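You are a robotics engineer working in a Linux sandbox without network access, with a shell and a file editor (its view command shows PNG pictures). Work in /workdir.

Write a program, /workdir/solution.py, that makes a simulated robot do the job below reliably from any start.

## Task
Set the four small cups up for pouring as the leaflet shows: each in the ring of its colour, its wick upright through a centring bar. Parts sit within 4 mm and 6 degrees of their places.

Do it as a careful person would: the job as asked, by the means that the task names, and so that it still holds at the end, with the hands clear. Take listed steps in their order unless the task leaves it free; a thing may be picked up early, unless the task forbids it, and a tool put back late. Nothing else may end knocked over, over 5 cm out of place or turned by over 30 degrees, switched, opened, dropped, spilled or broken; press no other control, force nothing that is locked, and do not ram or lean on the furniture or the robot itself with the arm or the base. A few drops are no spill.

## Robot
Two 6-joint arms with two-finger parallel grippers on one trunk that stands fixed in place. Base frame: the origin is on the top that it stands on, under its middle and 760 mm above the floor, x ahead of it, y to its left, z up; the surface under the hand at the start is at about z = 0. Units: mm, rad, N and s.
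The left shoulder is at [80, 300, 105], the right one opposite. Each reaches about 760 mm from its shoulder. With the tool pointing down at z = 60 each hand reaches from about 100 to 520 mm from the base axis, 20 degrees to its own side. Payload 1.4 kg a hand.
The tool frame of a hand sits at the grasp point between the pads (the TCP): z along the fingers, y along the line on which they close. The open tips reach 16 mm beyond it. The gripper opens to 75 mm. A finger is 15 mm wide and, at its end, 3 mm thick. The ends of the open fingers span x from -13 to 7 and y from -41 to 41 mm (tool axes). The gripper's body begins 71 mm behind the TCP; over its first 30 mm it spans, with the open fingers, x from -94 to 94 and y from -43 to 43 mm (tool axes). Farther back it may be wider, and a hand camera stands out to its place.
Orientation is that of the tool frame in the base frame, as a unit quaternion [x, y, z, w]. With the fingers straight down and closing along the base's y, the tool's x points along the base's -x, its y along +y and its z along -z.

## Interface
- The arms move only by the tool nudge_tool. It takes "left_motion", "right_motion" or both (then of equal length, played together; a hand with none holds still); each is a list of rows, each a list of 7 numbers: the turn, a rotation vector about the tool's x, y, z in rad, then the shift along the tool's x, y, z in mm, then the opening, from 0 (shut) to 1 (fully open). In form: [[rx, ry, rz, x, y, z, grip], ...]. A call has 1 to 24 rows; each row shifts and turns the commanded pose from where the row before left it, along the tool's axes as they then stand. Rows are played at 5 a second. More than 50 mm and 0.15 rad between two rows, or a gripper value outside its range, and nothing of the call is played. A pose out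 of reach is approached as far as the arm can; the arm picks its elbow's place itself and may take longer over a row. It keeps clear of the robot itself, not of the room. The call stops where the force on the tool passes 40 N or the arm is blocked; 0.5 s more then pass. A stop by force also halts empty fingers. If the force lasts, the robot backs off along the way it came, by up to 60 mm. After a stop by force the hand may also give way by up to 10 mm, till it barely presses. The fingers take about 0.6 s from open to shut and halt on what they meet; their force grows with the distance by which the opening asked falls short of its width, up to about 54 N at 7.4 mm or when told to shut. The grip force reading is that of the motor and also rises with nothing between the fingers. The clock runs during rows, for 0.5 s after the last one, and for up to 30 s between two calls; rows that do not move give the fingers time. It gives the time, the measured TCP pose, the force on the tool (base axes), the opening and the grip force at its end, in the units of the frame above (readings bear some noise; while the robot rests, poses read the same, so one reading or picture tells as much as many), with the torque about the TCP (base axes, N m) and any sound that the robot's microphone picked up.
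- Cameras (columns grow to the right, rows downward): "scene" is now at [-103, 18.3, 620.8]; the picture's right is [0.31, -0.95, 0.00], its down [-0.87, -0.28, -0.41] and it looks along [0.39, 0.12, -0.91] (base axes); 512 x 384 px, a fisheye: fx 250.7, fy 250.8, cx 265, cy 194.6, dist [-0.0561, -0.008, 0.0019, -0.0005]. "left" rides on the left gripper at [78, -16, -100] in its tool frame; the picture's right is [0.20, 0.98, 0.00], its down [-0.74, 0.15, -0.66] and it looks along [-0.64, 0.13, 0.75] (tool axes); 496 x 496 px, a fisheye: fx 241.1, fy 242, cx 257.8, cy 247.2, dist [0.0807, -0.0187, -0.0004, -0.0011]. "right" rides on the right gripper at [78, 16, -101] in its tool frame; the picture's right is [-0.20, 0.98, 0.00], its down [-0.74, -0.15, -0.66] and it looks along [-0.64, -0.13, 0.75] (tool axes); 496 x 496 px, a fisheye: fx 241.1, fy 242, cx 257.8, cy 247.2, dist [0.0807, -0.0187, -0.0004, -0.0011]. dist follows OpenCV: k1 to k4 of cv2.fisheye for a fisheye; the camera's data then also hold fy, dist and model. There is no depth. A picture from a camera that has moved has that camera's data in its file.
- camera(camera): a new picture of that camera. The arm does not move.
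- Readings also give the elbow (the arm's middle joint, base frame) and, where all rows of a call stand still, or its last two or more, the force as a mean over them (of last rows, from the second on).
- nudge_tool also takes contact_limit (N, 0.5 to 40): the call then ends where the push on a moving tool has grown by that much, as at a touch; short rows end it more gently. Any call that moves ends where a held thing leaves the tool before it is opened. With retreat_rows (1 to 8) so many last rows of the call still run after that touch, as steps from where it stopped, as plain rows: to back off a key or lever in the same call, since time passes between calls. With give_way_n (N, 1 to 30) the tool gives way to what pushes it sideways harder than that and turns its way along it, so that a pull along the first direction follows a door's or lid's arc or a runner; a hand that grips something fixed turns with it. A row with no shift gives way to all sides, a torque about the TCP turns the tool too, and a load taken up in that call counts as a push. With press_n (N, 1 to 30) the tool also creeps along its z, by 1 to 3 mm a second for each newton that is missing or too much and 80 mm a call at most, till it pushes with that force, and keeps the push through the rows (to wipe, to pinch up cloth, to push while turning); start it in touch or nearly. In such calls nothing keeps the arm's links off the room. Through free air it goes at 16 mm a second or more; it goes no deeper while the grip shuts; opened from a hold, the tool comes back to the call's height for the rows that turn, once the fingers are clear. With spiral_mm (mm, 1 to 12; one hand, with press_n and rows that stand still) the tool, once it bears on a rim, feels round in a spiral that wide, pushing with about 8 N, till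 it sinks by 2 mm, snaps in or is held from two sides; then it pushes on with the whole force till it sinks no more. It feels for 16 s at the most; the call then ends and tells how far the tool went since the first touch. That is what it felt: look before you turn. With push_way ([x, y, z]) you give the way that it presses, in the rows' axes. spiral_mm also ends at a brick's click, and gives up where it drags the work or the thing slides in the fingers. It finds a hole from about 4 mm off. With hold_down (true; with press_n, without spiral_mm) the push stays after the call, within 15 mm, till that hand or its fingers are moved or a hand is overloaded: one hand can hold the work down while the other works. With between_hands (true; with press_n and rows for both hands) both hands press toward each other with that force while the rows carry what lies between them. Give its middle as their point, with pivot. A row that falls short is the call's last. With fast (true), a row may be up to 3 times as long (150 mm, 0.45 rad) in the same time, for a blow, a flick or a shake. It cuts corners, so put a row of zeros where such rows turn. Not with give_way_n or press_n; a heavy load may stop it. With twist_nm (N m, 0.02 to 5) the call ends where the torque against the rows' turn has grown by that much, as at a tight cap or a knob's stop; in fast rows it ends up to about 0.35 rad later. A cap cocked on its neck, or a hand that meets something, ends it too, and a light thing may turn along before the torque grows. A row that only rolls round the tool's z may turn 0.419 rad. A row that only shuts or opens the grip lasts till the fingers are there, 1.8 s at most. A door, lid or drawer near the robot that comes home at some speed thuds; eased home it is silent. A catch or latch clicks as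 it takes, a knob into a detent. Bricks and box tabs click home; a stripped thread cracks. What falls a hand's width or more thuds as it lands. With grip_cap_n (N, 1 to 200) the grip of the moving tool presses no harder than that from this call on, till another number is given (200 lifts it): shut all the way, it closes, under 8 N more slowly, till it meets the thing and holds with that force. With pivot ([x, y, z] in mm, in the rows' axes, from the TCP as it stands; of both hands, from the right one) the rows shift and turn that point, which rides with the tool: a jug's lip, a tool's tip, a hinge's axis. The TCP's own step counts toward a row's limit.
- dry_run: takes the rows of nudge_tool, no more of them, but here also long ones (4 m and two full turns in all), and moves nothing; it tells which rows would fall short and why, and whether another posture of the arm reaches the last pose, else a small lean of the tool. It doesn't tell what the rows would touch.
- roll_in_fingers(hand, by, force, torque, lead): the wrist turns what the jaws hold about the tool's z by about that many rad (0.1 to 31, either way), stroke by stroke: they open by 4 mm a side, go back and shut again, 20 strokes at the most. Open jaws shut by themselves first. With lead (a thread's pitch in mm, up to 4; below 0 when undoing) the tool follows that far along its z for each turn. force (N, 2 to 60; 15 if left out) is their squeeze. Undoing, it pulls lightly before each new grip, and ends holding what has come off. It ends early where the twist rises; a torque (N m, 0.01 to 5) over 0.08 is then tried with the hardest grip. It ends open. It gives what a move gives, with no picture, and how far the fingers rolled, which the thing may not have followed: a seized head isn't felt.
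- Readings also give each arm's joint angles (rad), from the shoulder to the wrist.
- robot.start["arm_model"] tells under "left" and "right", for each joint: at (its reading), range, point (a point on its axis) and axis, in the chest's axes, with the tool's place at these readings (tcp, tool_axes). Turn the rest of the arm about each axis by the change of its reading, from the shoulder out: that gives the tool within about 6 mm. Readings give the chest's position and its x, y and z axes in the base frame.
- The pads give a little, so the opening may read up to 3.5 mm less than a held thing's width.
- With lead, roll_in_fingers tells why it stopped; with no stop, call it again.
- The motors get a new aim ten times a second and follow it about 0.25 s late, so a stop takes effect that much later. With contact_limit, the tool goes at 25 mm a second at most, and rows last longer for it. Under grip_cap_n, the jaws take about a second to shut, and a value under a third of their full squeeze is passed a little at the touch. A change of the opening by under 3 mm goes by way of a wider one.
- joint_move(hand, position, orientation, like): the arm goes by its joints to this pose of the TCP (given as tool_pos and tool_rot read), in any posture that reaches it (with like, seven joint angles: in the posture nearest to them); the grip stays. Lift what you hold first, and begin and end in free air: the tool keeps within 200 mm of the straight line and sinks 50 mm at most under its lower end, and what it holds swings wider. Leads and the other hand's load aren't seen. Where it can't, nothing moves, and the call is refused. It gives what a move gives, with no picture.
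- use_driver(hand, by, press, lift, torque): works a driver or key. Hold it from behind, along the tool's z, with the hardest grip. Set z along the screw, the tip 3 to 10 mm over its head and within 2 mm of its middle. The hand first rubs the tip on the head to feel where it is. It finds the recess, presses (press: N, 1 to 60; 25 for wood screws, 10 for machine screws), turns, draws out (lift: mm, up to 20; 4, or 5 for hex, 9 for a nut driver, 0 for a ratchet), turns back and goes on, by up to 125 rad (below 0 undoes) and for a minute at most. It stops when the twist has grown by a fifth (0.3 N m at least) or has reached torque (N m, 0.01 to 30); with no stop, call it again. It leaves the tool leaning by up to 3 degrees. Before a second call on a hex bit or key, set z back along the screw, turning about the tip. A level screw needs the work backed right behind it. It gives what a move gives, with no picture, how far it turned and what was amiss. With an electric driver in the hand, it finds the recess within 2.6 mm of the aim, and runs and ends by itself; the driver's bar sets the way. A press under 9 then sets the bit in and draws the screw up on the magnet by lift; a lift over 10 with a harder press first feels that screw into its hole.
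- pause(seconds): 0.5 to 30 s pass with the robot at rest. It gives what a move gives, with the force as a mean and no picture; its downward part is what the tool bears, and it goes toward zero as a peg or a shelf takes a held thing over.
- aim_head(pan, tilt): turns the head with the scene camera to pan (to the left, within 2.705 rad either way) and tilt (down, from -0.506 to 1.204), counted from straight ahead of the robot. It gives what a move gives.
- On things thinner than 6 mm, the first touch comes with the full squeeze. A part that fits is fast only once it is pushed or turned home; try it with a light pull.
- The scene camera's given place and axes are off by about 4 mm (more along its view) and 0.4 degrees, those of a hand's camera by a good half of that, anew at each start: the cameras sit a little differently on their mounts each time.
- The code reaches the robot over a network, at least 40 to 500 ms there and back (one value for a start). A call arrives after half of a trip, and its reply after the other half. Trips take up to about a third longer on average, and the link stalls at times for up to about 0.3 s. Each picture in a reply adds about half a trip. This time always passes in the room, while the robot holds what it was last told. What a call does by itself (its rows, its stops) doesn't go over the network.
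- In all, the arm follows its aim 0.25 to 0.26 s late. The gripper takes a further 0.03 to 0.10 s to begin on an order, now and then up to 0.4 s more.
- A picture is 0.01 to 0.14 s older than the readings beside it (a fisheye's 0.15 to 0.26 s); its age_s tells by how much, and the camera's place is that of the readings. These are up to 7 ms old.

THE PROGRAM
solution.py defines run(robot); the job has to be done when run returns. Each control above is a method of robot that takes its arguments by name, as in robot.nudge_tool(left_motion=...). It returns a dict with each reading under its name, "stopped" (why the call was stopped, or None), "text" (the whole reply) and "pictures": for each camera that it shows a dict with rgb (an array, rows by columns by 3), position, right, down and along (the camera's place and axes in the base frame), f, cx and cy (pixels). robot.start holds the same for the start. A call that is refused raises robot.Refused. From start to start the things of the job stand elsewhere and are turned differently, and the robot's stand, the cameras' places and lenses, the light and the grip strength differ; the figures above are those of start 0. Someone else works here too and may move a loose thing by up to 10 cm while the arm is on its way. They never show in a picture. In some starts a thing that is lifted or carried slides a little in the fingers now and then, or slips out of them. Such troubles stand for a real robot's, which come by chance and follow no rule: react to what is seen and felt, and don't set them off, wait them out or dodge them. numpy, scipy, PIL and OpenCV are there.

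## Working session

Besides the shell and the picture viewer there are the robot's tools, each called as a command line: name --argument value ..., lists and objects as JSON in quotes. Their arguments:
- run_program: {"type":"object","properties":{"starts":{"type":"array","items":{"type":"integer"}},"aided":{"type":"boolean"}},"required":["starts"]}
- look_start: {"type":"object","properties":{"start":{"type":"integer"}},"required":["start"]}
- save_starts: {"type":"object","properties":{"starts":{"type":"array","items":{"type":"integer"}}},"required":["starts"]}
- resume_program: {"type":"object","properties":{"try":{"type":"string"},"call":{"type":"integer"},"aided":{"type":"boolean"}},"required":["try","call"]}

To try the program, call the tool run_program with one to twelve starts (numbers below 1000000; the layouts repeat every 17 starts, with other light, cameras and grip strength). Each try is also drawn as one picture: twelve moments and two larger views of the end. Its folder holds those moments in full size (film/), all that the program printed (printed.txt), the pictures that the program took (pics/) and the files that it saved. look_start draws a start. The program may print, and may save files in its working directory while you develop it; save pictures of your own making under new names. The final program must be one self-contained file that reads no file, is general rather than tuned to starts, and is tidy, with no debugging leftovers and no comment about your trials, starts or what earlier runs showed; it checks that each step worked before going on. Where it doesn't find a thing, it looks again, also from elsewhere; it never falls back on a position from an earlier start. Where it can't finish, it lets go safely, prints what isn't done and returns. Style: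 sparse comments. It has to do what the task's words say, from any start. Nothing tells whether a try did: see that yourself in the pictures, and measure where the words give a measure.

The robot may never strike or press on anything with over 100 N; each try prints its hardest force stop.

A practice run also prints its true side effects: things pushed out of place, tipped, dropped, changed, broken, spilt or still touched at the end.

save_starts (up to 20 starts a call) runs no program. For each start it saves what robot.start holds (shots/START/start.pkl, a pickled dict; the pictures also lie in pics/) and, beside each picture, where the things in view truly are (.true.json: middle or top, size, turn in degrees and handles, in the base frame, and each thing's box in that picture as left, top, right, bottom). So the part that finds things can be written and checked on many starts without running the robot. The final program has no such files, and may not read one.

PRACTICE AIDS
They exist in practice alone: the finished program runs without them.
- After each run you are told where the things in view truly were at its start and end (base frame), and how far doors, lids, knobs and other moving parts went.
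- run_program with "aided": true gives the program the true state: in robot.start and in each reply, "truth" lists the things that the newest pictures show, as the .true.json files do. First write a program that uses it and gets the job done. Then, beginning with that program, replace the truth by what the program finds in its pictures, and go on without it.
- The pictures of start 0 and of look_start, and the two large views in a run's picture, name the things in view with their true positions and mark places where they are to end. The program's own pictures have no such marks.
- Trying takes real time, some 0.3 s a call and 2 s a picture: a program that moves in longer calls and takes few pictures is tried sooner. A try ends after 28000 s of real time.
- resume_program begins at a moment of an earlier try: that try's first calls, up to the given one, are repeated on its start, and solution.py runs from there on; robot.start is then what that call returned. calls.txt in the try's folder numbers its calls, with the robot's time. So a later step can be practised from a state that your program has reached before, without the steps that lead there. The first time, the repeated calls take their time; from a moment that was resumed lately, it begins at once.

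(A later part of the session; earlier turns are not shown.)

```bash
cd /workdir; cat src/a_geom.py src/b_view.py
```

```text
"""Sets four casting cups up for pouring: cups into their rings, then wicks, then centring bars."""
from collections import namedtuple
from contextlib import suppress
from copy import copy
from itertools import product

import cv2
import numpy as np
from scipy.ndimage import gaussian_filter1d
from scipy.optimize import least_squares
from scipy.spatial.transform import Rotation

HANDS = ("left", "right")
SIDE = {"left": 1, "right": -1}
JOINTS = [0, 1, 3, 4, 5, 6]
X, Y, Z = np.eye(3)

# Sizes in mm. The jig's frame lies on its top, with x from the orange ring to the blue one.
RINGS = {"orange": (-1, 1), "blue": (1, 1), "green": (-1, -1), "pink": (1, -1)}
RING_STEP, RING_R, JIG_HALF, JIG_TOP, POCKET, POCKET_R = 47.0, 35.8, 95.0, 28.0, 18.0, 24.6
RIM_R, RIM_Z = 25.0, 1.1
BOARD_HALF, BOARD_TOP = np.array([100.0, 130.0]), 9.0
CUP_H, CUP_FOOT, CUP_MOUTH, CUP_BEAD, CUP_FLOOR = 62.0, 21.0, 29.4, 1.2, 4.0
WICK_H, WICK_R, TAB_R = 85.5, 1.4, 10.0
BAR_L, BAR_W, BAR_H, BOSS_L, BOSS_H, HOLE_R, FUNNEL_R = 37.8, 7.8, 10.7, 23.9, 3.1, 2.5, 5.5


# ---------------------------------------------------------------- geometry

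def unit(v):
    v = np.asarray(v, float)
    return v / (np.linalg.norm(v, axis=-1, keepdims=True) + 1e-12)


def dot(a, b):
    return (a * b).sum(-1)


def pose(rot=(0, 0, 0), pos=(0, 0, 0)):
    """Transforms from rotation vectors and positions; both broadcast."""
    rot, pos = np.broadcast_arrays(np.asarray(rot, float), np.asarray(pos, float))
    T = np.zeros(rot.shape[:-1] + (4, 4))
    T[..., :3, :3] = Rotation.from_rotvec(rot.reshape(-1, 3).copy()).as_matrix().reshape(rot.shape + (3,))
    T[..., :3, 3] = pos
    T[..., 3, 3] = 1
    return T


def shift(pos):
    T = np.zeros(np.shape(pos)[:-1] + (4, 4)) + np.eye(4)
    T[..., :3, 3] = pos
    return T


def turn(axis, degrees):
    return pose(np.radians(degrees)[..., None] * np.asarray(axis, float))


def about(point, T):
    return shift(point) @ T @ shift(-np.asarray(point))


def from_axes(axes, pos):
    u, _, v = np.linalg.svd(np.array(axes, float).T)
    T = shift(pos)
    T[:3, :3] = u @ v
    return T


def inv(T):
    return np.linalg.inv(T)


def rotvec(T):
    return Rotation.from_matrix(T[..., :3, :3]).as_rotvec()


def spin(T, v):
    return np.asarray(v, float) @ np.swapaxes(T[..., :3, :3], -1, -2)


def apply(T, P):
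    P = np.asarray(P, float)
    return spin(T, P) + (T[..., :3, 3] if P.ndim == 1 else T[..., None, :3, 3])


def angle(a, b):
    return np.degrees(np.arccos(np.clip(dot(unit(a), unit(b)), -1, 1)))


def heading(v):
    return np.degrees(np.arctan2(v[..., 1], v[..., 0]))


def align(a, b):
    """The least rotation that takes direction a to direction b."""
    return turn(unit(np.cross(a, b) + 1e-9 * X), angle(a, b))


def gap(P, start, end):
    """Distances of points from a line segment."""
    run = np.subtract(end, start)
    return np.linalg.norm(P - start - np.clip(dot(P - start, run) / dot(run, run), 0, 1)[..., None] * run, axis=-1)


def circle(n):
    a = (np.arange(n) + 0.5) * 2 * np.pi / n
    return np.c_[np.cos(a), np.sin(a), np.zeros(n)]


def grid(*axes):
    return np.stack(np.meshgrid(*axes, indexing="ij"), -1).reshape(-1, len(axes)).astype(float)


def ramp(v, low, high):
    return np.clip((v - low) / (high - low), 0, 1)


def tool_pose(pos, yaw, pitch, roll=0.0):
    """Fingers down, then leaning forward by pitch with the camera behind them."""
    return shift(pos) @ turn(Z, yaw) @ turn(Y, 180 - np.asarray(pitch, float)) @ turn(Z, roll)


class Chain:
    """One arm's kinematics: a vertical joint, three level ones, then the wrist's yaw and roll."""

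    def __init__(self, start, hand):
        model = start["arm_model"][hand]
        chest = from_axes(start["chest axes"], start["chest position"])
        self.limits = np.array(model["range"])[JOINTS]
        self.zero = np.array(model["at"])[JOINTS]
        self.point = apply(chest, np.array(model["point"])[JOINTS])
        self.axis = unit(spin(chest, np.array(model["axis"])[JOINTS]))
        self.tool = chest @ from_axes(model["tool_axes"], model["tcp"])
        level = np.array([0, 0, np.pi / 2, 0, np.pi / 2, 0])
        self.tool, self.point, self.axis = self.links(level)
        self.zero = level
        self.base = self.point[0] * [1, 1, 0]
        self.wrist = np.array([self.point[4, 0], self.point[4, 1], self.point[5, 2]])

    def links(self, q):
        """The tool's pose, and a point and the axis of each joint."""
        steps = pose((np.asarray(q) - self.zero)[..., None] * self.axis)
        steps[..., :3, 3] = self.point - (steps[..., :3, :3] @ self.point[..., None])[..., 0]
        T = np.broadcast_to(np.eye(4), steps.shape[:-3] + (4, 4))
        points, axes = [], []
        for j in range(6):
            points.append(apply(T, self.point[j]))
            axes.append(spin(T, self.axis[j]))
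            T = T @ steps[..., j, :, :]
        return T @ self.tool, np.stack(points, -2), np.stack(axes, -2)

    def forward(self, q):
        return self.links(q)[0]

    def inverse(self, T):
        """Joint angles for tool poses, elbow up; NaN where a pose is out of reach."""
        T = T @ inv(self.tool)
        wrist = apply(T, self.wrist) - self.base
        yaw = np.arctan2(wrist[..., 1], wrist[..., 0])
        local = pose(-yaw[..., None] * Z) @ T
        ahead = local[..., :3, 0]
        pitch = np.arctan2(-ahead[..., 2], ahead[..., 0])
        pitch = np.where(pitch < -np.pi / 2, pitch + 2 * np.pi, pitch)
        swing = np.arcsin(np.clip(ahead[..., 1], -1, 1))
        rest = pose(-swing[..., None] * Z) @ pose(-pitch[..., None] * Y) @ local
        roll = np.arctan2(rest[..., 2, 1], rest[..., 1, 1])
        flat = [complex(p[0] - self.base[0], p[2]) for p in (*self.point[1:4], self.wrist)]
        upper, fore, hand = np.diff(flat)
        goal = np.hypot(wrist[..., 0], wrist[..., 1]) + 1j * wrist[..., 2] - flat[0] - hand * np.exp(-1j * pitch)
        cos = (abs(goal) ** 2 + abs(upper) ** 2 - abs(fore) ** 2) / (2 * abs(goal) * abs(upper))
        lift = np.angle(goal) + np.arccos(np.where(abs(cos) < 0.9999, cos, np.nan))
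        lean = np.angle(upper) - lift
        bend = np.angle(fore) - np.angle(goal - abs(upper) * np.exp(1j * lift))
        sense = np.sign(self.axis[range(6), [2, 1, 1, 1, 2, 0]])
        q = np.stack([yaw, lean, bend - lean, pitch - bend, swing, roll], -1)
        return self.zero + sense * ((q + np.pi) % (2 * np.pi) - np.pi)

    def margin(self, q):
        return np.nan_to_num(np.minimum(q - self.limits[:, 0], self.limits[:, 1] - q).min(-1), nan=-1.0)
# The hand cameras' mounts; by joint, the lead that a command needs over friction, bare and under load,
# and the share of that lead by which the drive gives.
MOUNTS = {"left": pose([-0.5991, -0.4881, 1.3039], [78.2, -16.2, -100.3]),
          "right": pose([-0.5147, -0.6330, 1.6901], [78.2, 16.2, -100.3])}
LEAD = np.array([[9, 4, 2, 24, 16, 17], [0, 25, 26, 15, 15, 0]]) / 1000
GIVE = np.array([-0.33, -0.04, -0.02, -0.05, -0.16, -0.1])
FULL = 75.0

# What the robot keeps apart: balls on the left hand (tool frame, with radii), and rods for the mast and its foot.
BALLS = np.array([[5, 42, 10, 4], [-13, 33, -24, 27], [-78, 49, -64, 20], [3, 64, -61, 6], [-84, 22, -91, 22]])
BALLS = np.vstack([BALLS, BALLS * [1, -1, 1, 1], [[-44, 0, -110, 36], [-42, 0, -174, 36], [83, -20, -116, 17]]])
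MAST = [((36, 0, 0), (-195, 0, 600), 22), ((0, 0, 0), (0, 0, 23), 54)]
CAUTION = 10


def box(low, high, step):
    """Points on the faces of a box."""
    P = grid(*[np.linspace(a, b, int(np.ceil((b - a) / step)) + 1) for a, b in zip(low, high)])
    return P[((P == low) | (P == high)).any(1)]


def hand_parts(hand, width):
    """Convex parts of a hand in its tool frame: two fingers, body, wrist and camera."""
    levels = np.array([16, 11, 6, 0, -7, -14, -22, -30, -38, -46, -54, -62.0])
    backs = np.interp(-levels, [-16, -6, 36, 62], [-3, -13, -47, -92])
    thick = np.interp(-levels, [-16, 14, 55], [3, 7, 24])
    finger = np.vstack([box((b, width / 2, z), (7, width / 2 + t, z), 9) for z, b, t in zip(levels, backs, thick)])
    wrist = np.vstack([circle(16) * 36 + [-44, 0, z] for z in range(-110, -230, -16)])
    camera = box((64, -31, -128), (96, -1, -94), 11) * [1, SIDE[hand], 1]
    return [finger, finger * [1, -1, 1], box((-94, -45, -101), (10, 45, -68), 14), wrist, camera]


# ---------------------------------------------------------------- pictures

class View:
    """A fisheye picture, its camera's pose, its colour maps and the pixels that nothing known hides."""

    def __init__(self, picture, T):
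        self.T = T
        self.holes = []
        self.focal = np.array([picture["f"], picture["fy"]])
        self.middle = np.array([picture["cx"], picture["cy"]])
        self.lens = np.r_[picture["dist"][::-1], 1]
        self.rgb = cv2.GaussianBlur(picture["rgb"].astype(np.float32), (0, 0), 0.5)
        light = self.rgb.mean(-1)
        self.open = cv2.erode(np.float32(cv2.blur(light, (9, 9)) > 6), np.ones((15, 15)))
        red, green, blue = cv2.split(self.rgb / (3 * light[..., None] + 30))
        a, b = red - green, green - blue
        around = cv2.medianBlur(np.uint8(light), 9).astype(np.float32)
        pale = ramp(-np.hypot(a, b), -0.07, -0.035)
        white = pale * ramp(light / (np.percentile(light[self.open > 0], 70) + 1), 0.35, 0.65)
        self.maps = {
            "green": ramp(b - a, 0.12, 0.22) * ramp(-a, 0, 0.04) * ramp(a + b, 0, 0.04),
            "orange": ramp(b, 0.125, 0.19) * ramp(a, -0.02, 0.02),
            "pink": ramp(a - b, 0.035, 0.08) * ramp(-b, -0.01, 0.015) * ramp(a, 0, 0.03) * ramp(-a, -0.26, -0.21),
            "blue": ramp(-a, 0.075, 0.13) * ramp(-b, 0, 0.03) * ramp(b - a, 0.01, 0.04),
            "pale": pale,
            "white": np.float32(white),
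            "slate": ramp(-a - b, -0.04, 0.03),
            "wood": 16 * b,
            "wood spots": 16 * (b - cv2.blur(b, (25, 25))) * (a > 0) * (b > 0.06),
            "thin": 6 * white * np.abs(light - around) / (around + 20),
            "shade": -2 * np.log(light + 15),
        }

    @property
    def eye(self):
        return self.T[:3, 3]

    def project(self, P):
        c = (P - self.eye) @ self.T[:3, :3]
        r = np.hypot(c[..., 0], c[..., 1]) + 1e-9
        t = np.arctan2(r, c[..., 2])
        t *= np.polyval(self.lens, np.minimum(t * t, 2))
        return self.middle + self.focal * c[..., :2] * (t / r)[..., None]

    def rays(self, uv):
        d = (uv - self.middle) / self.focal
        r = t = np.linalg.norm(d, axis=-1, keepdims=True) + 1e-9
        for _ in range(8):
            t = r / np.polyval(self.lens, t * t)
        return spin(self.T, np.concatenate([d * np.sin(t) / r, np.cos(t)], -1))

    def on_level(self, uv, z):
        rays = self.rays(uv)
        return self.eye + rays * ((z - self.eye[2]) / np.minimum(rays[..., 2], -0.02))[..., None]

    def sample(self, image, uv):
        image = self.maps[image] if isinstance(image, str) else image
        n = uv.size // 2
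        table = np.resize(np.float32(uv), (n // 1024 + 1, 1024, 2))
        values = cv2.remap(image, table, None, cv2.INTER_LINEAR)
        return values.reshape((-1,) + image.shape[2:])[:n].reshape(uv.shape[:-1] + image.shape[2:])

    def probe(self, image, P):
        """An image's values at points in the room, and whether the points are in sight."""
        uv = self.project(P)
        return self.sample(image, uv), self.sample(self.open, uv) * ~self.buried(P)

    def buried(self, P):
        """Whether points lie so deep in a round hole that its rim hides them."""
        hidden = np.zeros(P.shape[:-1], bool)
        for middle, radius in self.holes:
            depth = middle[2] - P[..., 2:]
            crossing = P + (self.eye - P) * depth / (self.eye[2] - P[..., 2:])
            hidden |= ((depth[..., 0] > 0) & (np.linalg.norm((P - middle)[..., :2], axis=-1) < radius + 0.5)
                       & (np.linalg.norm(crossing - middle, axis=-1) > radius - 1.5))
        return hidden

    def seen_from(self, T):
        view = copy(self)
        view.T = T
        return view

    def narrowed(self, share):
        """This view as if the room were widened along y, so that what is pressed to that share looks whole."""
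        T = self.T.copy()
        T[1] *= [share, share, share, 1 / share]
        return self.seen_from(T)

    def without(self, parts, margin=2):
        """This view with the outlines of convex parts blanked."""
        view = copy(self)
        view.open = self.open.copy()
        for P in parts:
            P = P[(P - self.eye) @ self.T[:3, 2] > 5]
            if len(P) > 2:
                outline = cv2.convexHull(np.int32(np.round(self.project(P))))
                cv2.fillConvexPoly(view.open, outline, 0)
                cv2.polylines(view.open, [outline], True, 0, 2 * margin)
        return view


def ridge(middle, left, right):
    """How far a colour stands out from both of its neighbours, as a share of their brightness."""
    return np.sqrt(np.maximum(dot(middle - left, middle - right), 0)) / ((left + right).mean(-1) / 2 + 25)


def find_edges(view, P, along, out, cue, reach):
    """For points on a model's edges: the picture's matching edge point, the normal and a weight."""
    uv = view.project(P)
    tangent = unit(view.project(P + 0.1 * along) - uv)
    normal = tangent[:, ::-1] * [1, -1]
    normal *= np.where(dot(view.project(P + 0.1 * out) - uv, normal) < 0, -1, 1)[:, None]
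    steps = np.arange(-reach - 5, reach + 5.1, 0.5)
    line = uv[:, None] + steps[:, None] * normal[:, None]
    rgb = sum(view.sample(view.rgb, line + k * tangent[:, None]) for k in (-1, 0, 1)) / 3
    if cue == "ridge":
        half = np.clip(WICK_R * view.focal[0] / np.linalg.norm(P - view.eye, axis=1).mean(), 0.5, 3)
        rgb = gaussian_filter1d(rgb, half, axis=1)
        gap = int(2 * half + 3.5)
        response = strength = ridge(rgb, np.roll(rgb, gap, 1), np.roll(rgb, -gap, 1))
    else:
        response = np.linalg.norm(gaussian_filter1d(rgb, 1.3, axis=1, order=1), axis=-1)
        strength = 5 * response / (rgb.mean((1, 2))[:, None] + 25)
    strength = strength / (strength + 0.08)
    if cue in view.maps:
        value = view.sample(cue, line)
        strength = strength * ramp(np.roll(value, 4, 1) - np.roll(value, -4, 1), 0.03, 0.35)
    before, after = np.roll(response, 1, 1), np.roll(response, -1, 1)
    clear = view.sample(view.open, line) > 0.9
    strength = strength * (response >= before) * (response > after) * (np.abs(steps) <= reach) * clear
    pick = np.arange(len(P)), np.argmax(strength * np.exp(-(steps / reach) ** 2), 1)
    fine = 0.25 * (before - after)[pick] / np.minimum((before + after - 2 * response)[pick], -1e-6)
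    seen = clear[:, len(steps) // 2]
    return uv + normal * (steps[pick[1]] + np.clip(fine, -0.3, 0.3))[:, None], normal, strength[pick] * seen, seen


Fit = namedtuple("Fit", "T support seen information")


def fit_edges(sights, T, slack, pivot=None, reaches=(6, 4, 3, 2, 2)):
    """Fits a pose to edges in pictures.

    sights lists (thing, its pose in the fitted frame, view); slack is T's spread in mm and in degrees about pivot.
    """
    pivot = apply(T, sights[0][0].middle) if pivot is None else pivot
    scale = np.r_[slack[:3], np.radians(slack[3:])]

    def moved(x):
        return about(pivot, pose((x * scale)[..., 3:], (x * scale)[..., :3])) @ T

    x = np.zeros(6)
    for reach in reaches:
        matches = []
        for thing, seat, view in sights:
            now = moved(x) @ seat
            for P, along, out, cue, weight in thing.edges(apply(inv(now), view.eye)):
                bare = ~view.buried(apply(now, P))
                if bare.any():
                    along, out = (spin(now, np.broadcast_to(v, P.shape)[bare]) for v in (along, out))
                    uv, normal, *rates = find_edges(view, apply(now, P[bare]), along, out, cue, reach)
                    weights = weight * np.linalg.norm(np.cross(along, unit(apply(now, P[bare]) - view.eye)), axis=1)
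                    matches.append((view, apply(seat, P[bare]), uv, normal, weights * np.array([*rates, bare[bare]])))
        if not matches:
            return Fit(T, 0.0, 0.0, np.zeros((6, 6)))
        strength, seen, weights = np.hstack([match[-1] for match in matches])
        for _ in range(3):
            tries = moved(x + np.vstack([np.zeros(6), 1e-3 * np.eye(6)]))
            errors = np.hstack([dot(view.project(apply(tries, P)) - uv, normal) for view, P, uv, normal, _ in matches])
            J = (errors[1:] - errors[0]) / 1e-3
            trust = strength / (1 + (errors[0] / (0.5 * reach)) ** 2) ** 2 / (0.35 * reach) ** 2
            information = (J * trust) @ J.T + np.eye(6)
            x = x - np.linalg.solve(information, (J * trust) @ errors[0] + x)
    support = (strength * np.exp(-errors[0] ** 2)).sum() / (seen.sum() + 1e-6)
    return Fit(moved(x), support, seen.sum() / weights.sum(), information / np.outer(scale, scale))


def fit_one(thing, views, T, slack, **options):
    return fit_edges([(thing, np.eye(4), view) for view in views], T, slack, **options)


def climb(thing, views, T, spread, rng, settle=lambda T: T, keep=120, rounds=9):
    """Improves the most promising of many poses by random steps; returns them best first, with scores."""
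    def rate(T):
        return sum(thing.score(view, T) for view in views) / len(views) + thing.likelihood(T)

    T = T[np.argsort(-rate(T))[:keep]]
    for k in range(rounds):
        x = rng.normal(size=(len(T), 24, 6)) * (rng.random((len(T), 24, 6)) < 0.6) * spread * 0.78 ** k
        x[:, 0] = 0
        tries = settle(about(apply(T, thing.middle)[:, None], pose(np.radians(x[..., 3:]), x[..., :3])) @ T[:, None])
        scores = rate(tries.reshape(-1, 4, 4)).reshape(len(T), -1)
        T, scores = tries[np.arange(len(T)), scores.argmax(1)], scores.max(1)
    order = np.argsort(-scores)
    return T[order], scores[order]


def propose(thing, view, near, radius, rng, settle, count):
    """Resting poses that put some point of a thing on pixels that look like it."""
    weight = np.clip(view.maps[thing.seed] - 0.25, 0, 0.5) * view.open
    uv = np.argwhere(weight > 0)[:, ::-1]
    close = np.linalg.norm(view.on_level(uv, thing.middle[2])[:, :2] - near[:2], axis=1) < radius + 60
    if not close.any():
        return np.zeros((0, 4, 4))
    chance = np.float64(weight[weight > 0][close])
    uv = rng.choice(uv[close], count, p=chance / chance.sum())
    T = turn(Z, rng.uniform(0, 360, count)) @ rng.choice(thing.rests, count)
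    spots = rng.choice(thing.spots, count)[:, None]
    for _ in range(3):
        P = apply(T, spots)[:, 0]
        T[:, :3, 3] += view.on_level(uv, P[:, 2]) - P
        T = settle(T)
    return T[np.linalg.norm(apply(T, thing.middle)[:, :2] - near[:2], axis=1) < radius]
```

```bash
cd /workdir; cat src/c_things.py src/d_arm.py | head -c 29000
```

```text
# ---------------------------------------------------------------- things

def grasps_at(point, pitches, contact, price):
    """Tool poses in a thing's frame that put a point of the tool on a point of the thing, and their prices."""
    return tool_pose(point, 0, pitches) @ shift(-np.asarray(contact, float)), np.full(len(pitches), price)


def joined(*tables):
    return tuple(map(np.concatenate, zip(*tables)))


class Thing:
    """A model: middle, hull, resting poses, a coarse score in a picture and edges for a fine fit.

    A loose thing also has:
    turns that leave it the same, and lookalikes that nearly do;
    grasps with prices, skews that closing jaws take up, openings before and after a grip, and the grip's force;
    shifts from which fits of it in the fingers begin;
    its place in a ring, the height to hover over that, and the number and slant of the views that show it there;
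    stays, which are ways to let go of it elsewhere, each with how it then lies, and the berth that they need.
    """
    rests = np.eye(4)[None]
    turns = turn(Z, np.arange(0, 360, 15))
    spread = np.array([4, 4, 0, 8, 8, 10])
    lookalikes, skews, shifts = (), [(np.eye(4), 0)], np.zeros((1, 3))
    sides, slant, berth = 1, 42, 36
    T, sure, vague, ring, tries = None, False, False, None, ()

    @property
    def centre(self):
        return apply(self.T, self.middle)

    @property
    def outline(self):
        return apply(self.T, self.hull)

    def squared(self, T):
        """The pose of a leaning round thing, turned about its own axis until its y is level."""
        return T @ turn(Z, heading(T[2, :2])) if T[2, 2] < 0.995 and len(self.turns) > 2 else T

    def likelihood(self, T):
        up = T[..., 2, None, :3]
        return -0.06 * ramp(angle(up, self.rests[:, 2, :3]).min(-1), 0, 10)

    def doubt(self, view, T):
        """What speaks against a find, besides its score and its edges."""
        return 0


def facing(T, view):
    """Round things turned about their own z so that x points toward the camera, and the camera in that frame."""
    eye = ((view.eye - T[:, :3, 3])[:, None] @ T[:, :3, :3])[:, 0]
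    return T @ turn(Z, heading(eye)), np.c_[np.hypot(eye[:, 0], eye[:, 1]), np.zeros(len(eye)), eye[:, 2]]


class Jig(Thing):
    name, seed, middle, spread = "jig", "green", np.zeros(3), np.array([6, 6, 0, 0, 0, 5])
    rings = {colour: RING_STEP * np.array([*corner, 0]) for colour, corner in RINGS.items()}
    hull = box((-JIG_HALF, -JIG_HALF, -JIG_TOP), (JIG_HALF, JIG_HALF, 0), 64)
    spots = rings["green"] + circle(24) * (RING_R - 4)

    def score(self, view, T):
        found = [view.probe(colour, apply(T, at + circle(12) * (RING_R - 4))) for colour, at in self.rings.items()]
        (inner, seen), (outer, also) = (view.probe("shade", apply(T, np.vstack([at + circle(10) * r for at in self.rings.values()])))
                                        for r in (POCKET_R - 3, POCKET_R + 5))
        pockets = (np.tanh(inner - outer) * seen * also).mean(-1)
        return 0.6 * np.mean([(value * seen).mean(-1) for value, seen in found], 0) + 0.5 * pockets

    def edges(self, eye):
        out, sides = circle(40), np.repeat([X, -X, Y, -Y], 12, 0)
        border = (JIG_HALF - 0.4) * (sides + np.cross(Z, sides) * np.tile(np.linspace(-0.85, 0.85, 12), 4)[:, None])
        groups = [(border - 0.4 * Z, np.cross(Z, sides), sides, None, 0.4)]
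        for colour, at in self.rings.items():
            groups += [(at + out * RING_R, np.cross(Z, out), out if colour in ("orange", "green") else -out, "wood", 1.0),
                       (at + out * RIM_R - RIM_Z * Z, np.cross(Z, out), out, "shade", 0.3)]
        return groups


class Board(Thing):
    name, seed, middle, spread = "board", "slate", np.zeros(3), np.array([15, 15, 0, 0, 0, 8])
    hull = box((*-BOARD_HALF, -BOARD_TOP), (*BOARD_HALF, 0), 70)
    spots = grid(np.linspace(-0.8, 0.8, 5), np.linspace(-0.8, 0.8, 5), [0]) * [*BOARD_HALF, 0]
    out = np.repeat([X, -X, Y, -Y], 14, 0)
    border = (out + np.cross(Z, out) * np.tile(np.linspace(-0.92, 0.92, 14), 4)[:, None]) * [*BOARD_HALF, 0]

    def score(self, view, T):
        inner, seen = view.probe("slate", apply(T, np.vstack([self.border[::2] - 7 * self.out[::2], self.spots])))
        outer, also = view.probe("slate", apply(T, self.border[::2] + 9 * self.out[::2]))
        return ((1.5 * inner - 0.5) * seen).mean(-1) - 0.7 * (outer * also).mean(-1)

    def edges(self, eye):
        return [(self.border, np.cross(Z, self.out), self.out, "slate", 1.0)]


class Cup(Thing):
    middle = CUP_H / 2 * Z
    taper = (CUP_MOUTH - CUP_FOOT) / CUP_H
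    rests = turn(Y, [0, 0, 83, 83, 83, 180, 17, 57])
    hull = np.vstack([circle(20) * r + h * Z for r, h in
                      np.linspace((CUP_FOOT + 0.4, 0), (CUP_MOUTH + 0.4, CUP_H), 4)])
    spots = hull[20:60]
    bead = np.stack([np.roll(circle(24), k, 0) * r + h * Z for k in (0, 1) for r in (CUP_MOUTH - 1, CUP_MOUTH + 1)
                     for h in (CUP_H - 2, CUP_H)], 1)
    grasps, prices = joined(*[grasps_at(height * Z, np.arange(-180, 180, 7.5), [-3, 0, 0], price)
                              for height, price in ((47, 0), (36, 0.4), (22, 1.5))],
                            grasps_at(40 * Z, np.arange(-75, 76, 7.5), [1, 0, 9], 2.5))
    opening, parting, force = FULL, FULL, 1.8
    place, hover = -POCKET * Z, POCKET + 12
    stays = [(R, R) for R in (np.eye(4), *turn(Z, np.arange(0, 360, 45)) @ turn(Y, 83))]
    least_score, least_support, least_merit = 0.25, 0.44, 0.5

    def __init__(self, colour):
        self.colour = self.seed = colour
        self.name = colour + " cup"

    def doubt(self, view, T):
        return 0.25 * ramp(angle(T[:3, 2], Z), 10, 40)

    def wall(self, degrees, height):
        out = spin(turn(Z, degrees), X)
        return out * (CUP_FOOT + self.taper * height)[..., None] + height[..., None] * Z, unit(out - self.taper * Z)

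    def score(self, view, T):
        T, eye = facing(T, view)
        P, normal = self.wall(*grid([-70, -42, -14, 14, 42, 70], [5, 21, 38, 54]).T)
        tint, seen = view.probe(self.colour, apply(T, P))
        wall = np.maximum(dot(unit(eye[:, None] - P), normal), 0) * (tint - 0.45) * seen
        above = eye[:, 2, None, None] > CUP_H / 2
        P = np.vstack([circle(8), circle(3) * 0.4]) * np.where(above, CUP_MOUTH - 4, CUP_FOOT - 4) + above * CUP_H * Z
        pale, seen = view.probe("pale", apply(T, P))
        end = np.abs(unit(eye[:, None] - P)[..., 2]) * (pale - 0.6) * seen
        return 2.5 * wall.mean(-1) + end.mean(-1) * np.where(above[:, 0, 0], 0.9, 0.5)

    def edges(self, eye):
        out = circle(44)
        along = np.cross(Z, out)
        limit = (CUP_FOOT + self.taper * eye[2]) / (np.hypot(*eye[:2]) + 1e-6)
        front = out @ unit(eye * [1, 1, 0]) > limit + 0.08
        back = out @ unit(eye * [1, 1, 0]) < limit - 0.08
        bead = out * CUP_MOUTH + (CUP_H - CUP_BEAD) * Z
        side = unit(np.cross(eye - bead, along))
        side *= np.sign(dot(side, out * np.sign(eye[2] - CUP_H) - front[:, None] * Z))[:, None]
        rim, foot = bead + CUP_BEAD * side, out * CUP_FOOT
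        groups = [(rim[front], along[front], -side[front], self.colour, 1.0),
                  (foot[front], along[front], -Z, self.colour, 0.7)]
        if eye[2] > CUP_H:
            groups.append((rim[~front], along[~front], side[~front], None, 1.0))
        if eye[2] < 0:
            groups.append((foot[back], along[back], out[back], None, 0.7))
        if abs(limit) < 0.8:
            P, normal = self.wall(*grid(heading(eye) + np.degrees(np.arccos(limit)) * np.array([-1, 1]),
                                        np.linspace(4, 50, 9)).T)
            groups.append((P, unit(Z + self.taper * normal), normal, self.colour, 1.0))
        return groups


class Wick(Thing):
    name, seed, middle = "wick", "thin", WICK_H / 2 * Z
    rests = turn(Y, [0, 0, 0, 95.7])
    spots = np.linspace(10, WICK_H, 20)[:, None] * Z
    hull = np.vstack([circle(12) * TAB_R, *[circle(3) * WICK_R + P for P in spots[::-2]]])
    grasps, prices = joined(grasps_at(73 * Z, np.arange(-30, 61, 5), [2, 0, 8], 0),
                            grasps_at(80 * Z, np.arange(-60, 61, 7.5), [2, 0, 11], 1),
                            grasps_at(28 * Z, np.r_[-80:-34:5, 35:81:5], [2, 0, 12.8], 1))
    opening, parting, force = 24, 20, 12
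    sides, slant, berth = 2, 62, 12
    place, hover = (CUP_FLOOR - POCKET) * Z, CUP_H + 8
    stays = [(np.eye(4), np.eye(4))]
    least_score, least_support, least_merit = 0.45, 0.45, 0.92

    def stripes(self, view, T, heights):
        """The colours on the stem and to both sides of it, and whether the stem is in sight."""
        T, eye = facing(T, view)
        gap = (WICK_R + 2.2 * np.linalg.norm(eye, axis=1) / view.focal[0])[:, None, None] * Y
        found = [view.probe(view.rgb, apply(T, heights[:, None] * Z + k * gap)) for k in (0, -1, 1)]
        return [rgb for rgb, _ in found], found[0][1]

    def tab(self, view, T):
        """How well the tab stands out all round."""
        inner, seen = view.probe(view.rgb, apply(T, circle(8) * (TAB_R - 3)))
        outer = view.probe(view.rgb, apply(T, circle(8) * (TAB_R + 3)))[0]
        return np.sort(np.tanh(np.linalg.norm(inner - outer, axis=-1) / (outer.mean(-1) + 25) / 0.2) * seen)[:, :6].mean(-1)

    def doubt(self, view, T):
        (_, left, right), _ = self.stripes(view, T[None], self.spots[:, 2])
        uneven = np.median(np.linalg.norm(left - right, axis=-1) / ((left + right).mean(-1) / 2 + 25))
        stem, tab = (view.probe("white", apply(T, P))[0].mean() for P in (self.spots, circle(10) * (TAB_R - 4)))
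        return 0.5 * (1 - stem) + 0.3 * (1 - tab * ramp(self.tab(view, T[None])[0], 0.35, 0.75) + ramp(uneven, 0.15, 0.4)
                                         + ramp(angle(T[:3, 2], Z), 5, 12) + ramp(np.linalg.norm(T[:3, 3] - view.eye), 330, 500))

    def score(self, view, T):
        colours, seen = self.stripes(view, T, np.r_[np.linspace(12, WICK_H - 2, 12), WICK_H + 5, WICK_H + 9])
        line = (np.tanh(ridge(*colours) / 0.16) - 0.15) * seen
        return 0.8 * line[:, :12].mean(-1) - 0.15 * line[:, 12:].mean(-1) + 0.35 * self.tab(view, facing(T, view)[0])

    def edges(self, eye):
        across, out = unit(np.cross(eye, Z)), circle(24)
        return [(np.linspace(14, WICK_H - 3, 24)[:, None] * Z, Z, across, "ridge", 1.0),
                (WICK_H * Z[None] - unit(eye * [1, 1, 0]) * WICK_R / 2, across, Z, None, 3.0),
                (out * TAB_R + 0.3 * Z, np.cross(Z, out), out, None, 0.6)]


class Stub(Wick):
    """The end of a wick that stands out over its bar."""

    def edges(self, eye):
        stem, tip, _ = super().edges(eye)
        return [(np.linspace(WICK_H - 16, WICK_H - 3, 12)[:, None] * Z, *stem[1:]), tip]


class Bar(Thing):
    name, seed, middle = "bar", "wood spots", np.array([0, 0, 6.0])
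    rests = turn(X, [0, 0, 0, 0, 90, 180])
    spots = grid(np.linspace(-34, 34, 18), [-3, 3], [7])
    profile = np.array([[-BAR_L, 0, BAR_H], [BAR_L, 0, BAR_H], [BAR_L, 0, BOSS_H], [BOSS_L, 0, BOSS_H],
                        [BOSS_L, 0, 0], [-BOSS_L, 0, 0], [-BOSS_L, 0, BOSS_H], [-BAR_L, 0, BOSS_H]])
    hull = np.vstack([grid(np.linspace(-BAR_L, BAR_L, 9), [-BAR_W, BAR_W], [BOSS_H, BAR_H]),
                      grid(np.linspace(-BOSS_L, BOSS_L, 7), [-BAR_W, BAR_W], [0])])
    turns, lookalikes = turn(Z, [0, 180]), about(middle, turn(X, [90, 180, 270]))
    grasps, prices = joined(*[grasps_at([5 + 8.5 * np.tan(np.radians(pitch)) + aside, 0, 2], [pitch],
                                        [7 if pitch >= 0 else 5.5, 0, 16 if pitch >= 0 else 18], abs(aside) / 12)
                              for pitch in np.arange(-10, 46, 5) for aside in (0, -14, 12, -28, 20)])
    edgewise = joined(*[grasps_at([aside - 3, 0, 1], np.arange(0, 41, 8), [7, 0, 16], 0.5 + abs(aside) / 12)
                        for aside in (0, -12, 18)])
    grasps, prices = joined((grasps, prices), *[(shift(6 * Z) @ R @ G, price) for R, (G, price) in zip(
        turn(X, -90) @ turns, [edgewise] * 2)])
    opening, parting, force = 32, 25, 15
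    skews = [(np.eye(4), 0)] + [pair for k in (-1, 1) for pair in (
        (turn(Z, 15 * k), 1.5), (shift(5 * k * Y), 1.5), (about(12 * Z, turn(X, 12 * k)), 4))]
    shifts = grid([-2, 0, 2], [0], [-3, 0])
    place, hover = (CUP_H - POCKET - BOSS_H) * Z, WICK_H + CUP_FLOOR + BOSS_H - CUP_H + 9
    stays = [(R @ turn(X, tip), R) for R in turn(Z, np.arange(0, 360, 30)) for tip in (0, 33)]
    least_score, least_support, least_merit = 0.5, 0.42, 0.9

    def doubt(self, view, T):
        return 0.3 * ramp(angle(T[:3, 2], Z), 70, 180) + 0.3 * ramp(np.linalg.norm(T[:3, 3] - view.eye), 330, 500)

    def score(self, view, T):
        eye = unit(((view.eye - apply(T, self.middle))[:, None] @ T[:, :3, :3]))
        across = unit(np.cross(eye, X))
        blur = 1.6 * np.linalg.norm(view.eye - T[:, :3, 3], axis=1)[:, None, None] / view.focal[0] + 0.5
        half = (np.abs(across) @ [0, BAR_W, 4.8])[..., None]
        axis = np.linspace(-32, 32, 8)[:, None] * X + 6.3 * Z
        ends = np.array([[-1], [1]]) * X
        stretch = blur / np.maximum(np.linalg.norm(eye[..., 1:], axis=-1, keepdims=True), 0.3) + 3 * np.abs(eye[..., :1])
        steps = []
        for P, out, gap in ((axis + across * half, across, blur), (axis - across * half, -across, blur),
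                            (ends * BAR_L + 7 * Z, ends, stretch)):
            inner, seen = view.probe("wood", apply(T, P - gap * out))
            outer, also = view.probe("wood", apply(T, P + gap * out))
            steps.append((np.tanh(2 * (inner - outer)) * seen * also).mean(-1))
        face = np.where(eye[..., 2:] > 0, BAR_H, 0) * Z
        shade, seen = view.probe("shade", apply(T, face + np.array([0, -10, 10])[:, None] * X))
        hole = np.tanh(shade[:, 0] - shade[:, 1:].max(-1)) * seen.min(-1) * ramp(np.abs(eye[:, 0, 2]), 0.1, 0.4)
        return 0.2 * (steps[0] + steps[1]) + 0.2 * np.minimum(steps[0], steps[1]) + 0.25 * steps[2] + 0.3 * hole

    def edges(self, eye):
        corners = self.profile
        runs = np.roll(corners, -1, 0) - corners
        normals = unit(np.cross(runs, Y))
        lines = [(corner + k * BAR_W * Y, run, normal, k * Y)
                 for corner, run, normal in zip(corners, runs, normals) for k in (-1, 1)]
        lines += [(corners[i] - BAR_W * Y, 2 * BAR_W * Y, normals[i], normals[i - 1]) for i in (0, 1, 2, 4, 5, 7)]
        rows = []
        for start, run, first, second in lines:
            count = int(np.ceil(np.linalg.norm(run) / 3.5))
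            rows += [(start + run * (i + 0.5) / count, unit(run), first, second) for i in range(count)]
        P, along, first, second = np.swapaxes(rows, 0, 1)
        sight = unit(eye - P)
        way = np.abs(P + np.arange(2, 20, 2)[:, None, None] * sight - BAR_H * Z)
        sunk = (P + np.arange(2, 20, 2)[:, None, None] * sight)[..., 2] < BAR_H
        hidden = (sunk & (way[..., 1] < BAR_W) & (way[..., 0] < BAR_L)
                  & (way[..., 2] < np.where(way[..., 0] < BOSS_L, BAR_H, BAR_H - BOSS_H))).any(0)
        one, two = dot(sight, first), dot(sight, second)
        outline = (one * two < 0) & ~hidden
        crease = (np.minimum(one, two) > 0.2) & ~hidden
        out = circle(14)
        groups = [(P[outline], along[outline], (first + second)[outline], cue, weight) for cue, weight in (("wood", 0.3), (None, 0.7))]
        groups.append((P[crease], along[crease], first[crease], None, 0.3))
        if abs(unit(eye - self.middle)[2]) > 0.25:
            hole, near = out * HOLE_R + BAR_H * Z if eye[2] > 0 else out * FUNNEL_R, out @ unit(eye * [1, 1, 0]) > -0.1
            groups += [(hole[~near], np.cross(Z, out[~near]), out[~near], "shade", 0.8),
                       (hole[near], np.cross(Z, out[near]), -out[near], "wood", 0.8)]
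        return groups


class Fingers(Thing):
    """The outer edges and ends of the open fingers, by which a camera's place on its hand is found."""
    middle = np.zeros(3)
    edge = np.linspace([8.4, 38.6, 13], [8.4, 43.2, -12], 12)
    end = np.array([[5.6, 39.0, 16]])

    def edges(self, eye):
        along = unit(self.edge[-1] - self.edge[0])
        return [group for k in (1, -1) for group in (
            (self.edge * [1, k, 1], along * [1, k, 1], k * Y, "shade", 1.0),
            (self.end * [1, k, 1], Y, Z, "shade", 4.0))]
# ---------------------------------------------------------------- arms

class Setback(Exception):
    """A step did not work; the job goes on from what the cameras show."""


class Arm:
    """An arm whose readings are corrected by a calibration and whose commands run ahead of its friction."""

    def __init__(self, robot, hand):
        self.robot, self.hand = robot, hand
        self.chain = Chain(robot.start, hand)
        self.mount = MOUNTS[hand]
        self.errors = np.array([np.zeros(6), np.zeros(6), GIVE])
        self.gains = np.array([-np.ones(6), np.ones(6)])
        self.opening = FULL
        self.read(robot.start)
        self.command = self.reading
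        self.home = self.chain.inverse(tool_pose(self.chain.base + [20, 250 * SIDE[hand], 215], 85 * SIDE[hand], 20))
        self.other, self.adrift, self.caution = None, False, CAUTION

    def read(self, reply):
        self.reading = np.array(reply[self.hand + "_joint angles"])[JOINTS]
        self.width = reply[self.hand + "_width"]

    def load(self, q):
        T, points, axes = self.chain.links(q)
        return dot(np.cross(apply(T, [-30, 0, -110])[..., None, :] - points, -Z), axes) / 400

    def bend(self, q, errors=None):
        """True joint angles minus the motors' ones: an offset and a sag under the hand's weight."""
        offset, sag, _ = self.errors if errors is None else errors
        return offset + sag * self.load(q)

    def motors_for(self, q):
        return q - self.bend(q - self.bend(q))

    @property
    def motors(self):
        return self.reading + self.errors[2] * (self.command - self.reading)

    @property
    def joints(self):
        return self.motors + self.bend(self.motors)

    @property
    def tool(self):
        return self.chain.forward(self.joints)

    @property
    def holds(self):
        return self.width > self.opening + 0.7

    def clearance(self, q):
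        """How far the hand and wrist stay from the rest of the robot, with the other arm at home."""
        T, points, _ = self.chain.links(q)
        hand = apply(T, BALLS[:, :3] * [1, SIDE[self.hand], 1])
        balls, radii = np.concatenate([hand, points[..., 3:5, :]], -2), np.r_[BALLS[:, 3], 52, 52]
        rods = MAST + [(*self.other.chain.links(self.other.home - self.other.errors[0])[1][1:3], 56)]
        rods += [(arm.chain.base + [0, 73, 35], arm.chain.base + [0, -73, 35], 41) for arm in (self, self.other)]
        own = gap(hand, points[..., 1:2, :], points[..., 2:3, :]) - BALLS[:, 3] - 45
        return np.min([own.min(-1)] + [(gap(balls, a, b) - radii - radius).min(-1) for a, b, radius in rods], 0)

    def solve(self, T):
        """Joint angles for tool poses, and their margin to the limits, a stretched elbow and the robot itself."""
        q = self.chain.inverse(T)
        motors = q - self.errors[0]
        margin = np.array(np.min([self.chain.margin(motors) - 0.04, self.chain.margin(q), np.nan_to_num(q[..., 2]) - 0.42], 0))
        some = margin > -0.1
        if some.any():
            margin[some] = np.minimum(margin[some], (self.clearance(motors[some]) - self.caution) / 100)
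        return q, margin

    def dare(self):
        """For lack of a way, lets the hand come a little nearer to the rest of the robot."""
        self.caution = max(self.caution - 4, 2)

    def knuckle(self, q):
        """Points on the link that carries the wrist's yaw motor."""
        _, points, axes = self.chain.links(q)
        frame = np.stack([np.cross(axes[..., 3, :], axes[..., 4, :]), axes[..., 3, :], axes[..., 4, :]], -2)
        return points[..., 4:5, :] + box((-100, -34, -60), (34, 34, 58), 35) @ frame

    def outline(self, q):
        """Convex parts that cover the whole arm."""
        T, points, _ = self.chain.links(q)
        points[0] = self.chain.base
        ball = 52 * unit(box((-1, -1, -1), (1, 1, 1), 1))
        links = [np.vstack([a + ball, b + ball]) for a, b in zip(points, points[1:])]
        return links + [apply(T, P) for P in hand_parts(self.hand, self.width)]

    def play(self, rows, **options):
        for first in range(0, len(rows), 24):
            try:
                reply = self.robot.nudge_tool(**{self.hand + "_motion": rows[first:first + 24]}, **options)
            except self.robot.Refused as refusal:
                self.adrift = True
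                raise Setback(refusal)
            self.read(reply)
            if reply["stopped"]:
                self.command, self.adrift = self.reading, True
                raise Setback(f"the {self.hand} arm stopped: {reply['stopped']}")
            if "out of reach" in reply["text"]:
                self.command, self.adrift, self.caution = self.reading, True, min(self.caution + 3, 19)
                raise Setback(f"the {self.hand} arm fell short")

    def anchor(self):
        """A stop of either arm leaves the commanded pose unknown; a move to where the hand is settles it."""
        self.command, T = self.reading, self.chain.forward(self.reading)
        with suppress(self.robot.Refused):
            self.read(self.robot.joint_move(hand=self.hand, position=T[:3, 3].tolist(), like=np.insert(self.reading, 2, 0).tolist(),
                                            orientation=Rotation.from_matrix(T[:3, :3]).as_quat().tolist()))
            self.adrift = False

    def grip(self, *openings, **options):
        self.opening = openings[-1]
        self.play([[0] * 6 + [float(opening / FULL)] for opening in openings], **options)

    def release(self, opening):
        """Opens by small steps at first, so that nothing springs away."""
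        self.grip(*np.minimum(self.width + np.array([3.5, 7, 10.5, 15, FULL, FULL]), max(opening, self.width)))

    def spaced(self, path, step):
        """Joint angles along a path, about step mm apart and closer at its ends."""
        T = self.chain.forward(path)
        lengths = np.maximum(np.linalg.norm(np.diff(T[:, :3, 3], axis=0), axis=1),
                             330 * np.abs(np.diff(path, axis=0)).max(1))
        way = np.r_[0, np.cumsum(lengths + 1e-6)]
        t = np.linspace(0, 1, int(np.ceil(way[-1] / step)) + 1)
        t = 0.4 * t + 0.6 * t * t * (3 - 2 * t)
        return np.stack([np.interp(t * way[-1], way, column) for column in path.T], 1)

    def move(self, *legs, opening=None):
        """Follows legs, each true joint angles and a step in mm a row, slowing between them."""
        if self.adrift:
            self.anchor()
        legs = [leg for leg in legs if len(leg[0])] or [(self.joints, 10)]
        at, lead, commands = self.motors, self.command - self.motors, [self.command]
        for path, step in legs:
            aims = self.spaced(np.vstack([at, self.motors_for(np.atleast_2d(path))]), step)
            moving = np.ptp(aims, axis=0) > 0.0012
            friction = LEAD[0] + LEAD[1] * np.abs(self.load(aims))
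            lead = np.clip(lead, *0.6 * self.gains * friction[0])
            for i, way in enumerate(np.diff(aims, axis=0) * moving):
                lead = np.select([way < 0, way > 0], self.gains * friction[i + 1], lead)
                commands += [at + np.clip(lead, *0.8 * self.gains * friction[0])] * (i == 0) + [aims[i + 1] + lead]
            at = aims[-1]
        self.opening = self.opening if opening is None else opening
        self.command = commands[-1]
        self.play(self.rows(commands + commands[-1:]))
        felt = np.clip((self.command - self.motors) / friction[-1], -1.9, 1.9)
        self.gains += 0.4 * (felt - self.gains) * [way < 0, way > 0]

    def rows(self, commands):
        rows = []
        for a, b in zip(commands, commands[1:]):
            for parts in range(1, 9):
                T = self.chain.forward(np.linspace(a, b, parts + 1))
                D = inv(T[:-1]) @ T[1:]
                steps = np.c_[rotvec(D), D[:, :3, 3], np.full(parts, self.opening / FULL)]
                if np.linalg.norm(steps[:, :3], axis=1).max() < 0.147 and np.linalg.norm(steps[:, 3:6], axis=1).max() < 49:
                    break
            rows += steps.tolist()
        return rows

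    def line(self, target):
        """Joint angles on the straight way to a tool pose."""
        T = self.tool
        t = np.linspace(0, 1, 7)[1:, None]
        way = pose(t * rotvec(target @ inv(T))) @ pose(rotvec(T))
        way[:, :3, 3] = T[:3, 3] + t * (target - T)[:3, 3]
        q, margin = self.solve(way)
        if margin.min() < -0.04:
            raise Setback(f"out of the {self.hand} arm's reach")
        return q

    def miss(self, target, point):
        return apply(self.tool, point) - apply(target, point)

    def aim(self, target, point, tolerance):
        """Small moves until a point of the tool is where the target pose puts it, or rests just above that."""
        for count in range(6):
            if count == 2:
                target = shift(np.clip(self.miss(target, point)[2], 0, 4) * Z) @ target
            if np.linalg.norm(self.miss(target, point) * [1, 1, 0.6]) < tolerance + 0.1 * count:
                return
            self.move((self.line(target), 8))

    def rise(self, T, heights, way=Z, point=np.zeros(3), aside=0):
        """Joint angles above a tool pose, as far as the arm reaches; where it must, the tool leans out about a point."""
        leans = np.arange(0, 56, 1.5)
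        side = np.cross(unit((T[:3, 3] - self.chain.base) * [1, 1, 0]), Z)
        q, margin = self.solve(shift(heights[:, None] * way + aside)[:, None] @ about(apply(T, point), turn(side, leans)) @ T)
        path, lean = [], 0
        for options, fits in zip(q, margin > np.minimum(heights / 600 - 0.02, 0.05)[:, None]):
            if not fits[lean:lean + 8].any():
                break
            lean += np.argmax(fits[lean:])
            path.append(options[lean])
        return np.reshape(path, (-1, 6))

    def ascent(self, T, heights, point=np.zeros(3)):
        """Like rise, but slanting away from the arm's base where the hand would else come too near the arm."""
        out = unit((T[:3, 3] - self.chain.base) * [1, 1, 0])
        paths = [self.rise(T, heights, Z, point, slope * np.maximum(heights - 20, 0)[:, None] * out) for slope in (0, 0.3, 0.6)]
        return max(paths, key=lambda path: min(len(path), np.sum(T[2, 3] + heights < 200)))

    def look(self):
        view = View(self.robot.camera(camera=self.hand)["pictures"][self.hand], self.tool @ self.mount)
        return view, view.without([apply(self.tool, P) for P in hand_parts(self.hand, self.width)[:4]], 3)


def whitening(fit, eye):
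    """Weighs a pose's error, taken in its own frame, by the spread of its fit and the sway of the camera."""
    axes = np.kron(np.eye(2), fit.T[:3, :3])
    sway = 0.0025 * np.vstack([np.cross(np.eye(3), fit.T[:3, 3] - eye).T, np.eye(3)])
    spread = 2 * inv(fit.information) + sway @ sway.T + np.diag([0.3] * 3 + [0] * 3)
    return np.linalg.cholesky(inv(axes.T @ spread @ axes)).T


def calibrate(arms, shots, jig):
    """Fits both arms' errors and the jig's pose to pictures of the jig.

    shots holds for each arm: readings, commands, and the jig's fit in the camera's frame with its whitening.
    """
    spread = np.r_[[0.04] * 6, 0.001, 0.015, 0.015, 0.035, 0.015, 0.005, 0.1, [0.04] * 3, 0.08, 0.08, [0.005] * 3, [0.6] * 3]

    def unpack(x):
        fitted = []
        for arm, v in zip(arms, x[3:].reshape(len(arms), -1) * spread):
            fitted.append((arm.errors + v[:18].reshape(3, 6), about(12 * Z, pose(v[18:21], v[21:])) @ arm.mount))
        return shift([6 * x[0], 6 * x[1], 0]) @ jig @ turn(Z, 2 * x[2]), fitted

    def residuals(x):
        T, fitted = unpack(x)
        parts = [x]
        for arm, (errors, mount), own in zip(arms, fitted, shots):
            reading, command, seen, whiten = map(np.array, zip(*own))
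            q = reading + errors[2] * (command - reading)
            miss = inv(T) @ arm.chain.forward(q + arm.bend(q, errors)) @ mount @ seen
            parts.append((whiten @ np.c_[miss[:, :3, 3], rotvec(miss)][..., None]).ravel())
        return np.concatenate(parts)

    result = least_squares(residuals, np.zeros(3 + len(arms) * len(spread)), loss="soft_l1", f_scale=3)
    jig, fitted = unpack(result.x)
    for arm, (errors, mount) in zip(arms, fitted):
        arm.errors, arm.mount = errors, mount
    return jig
```

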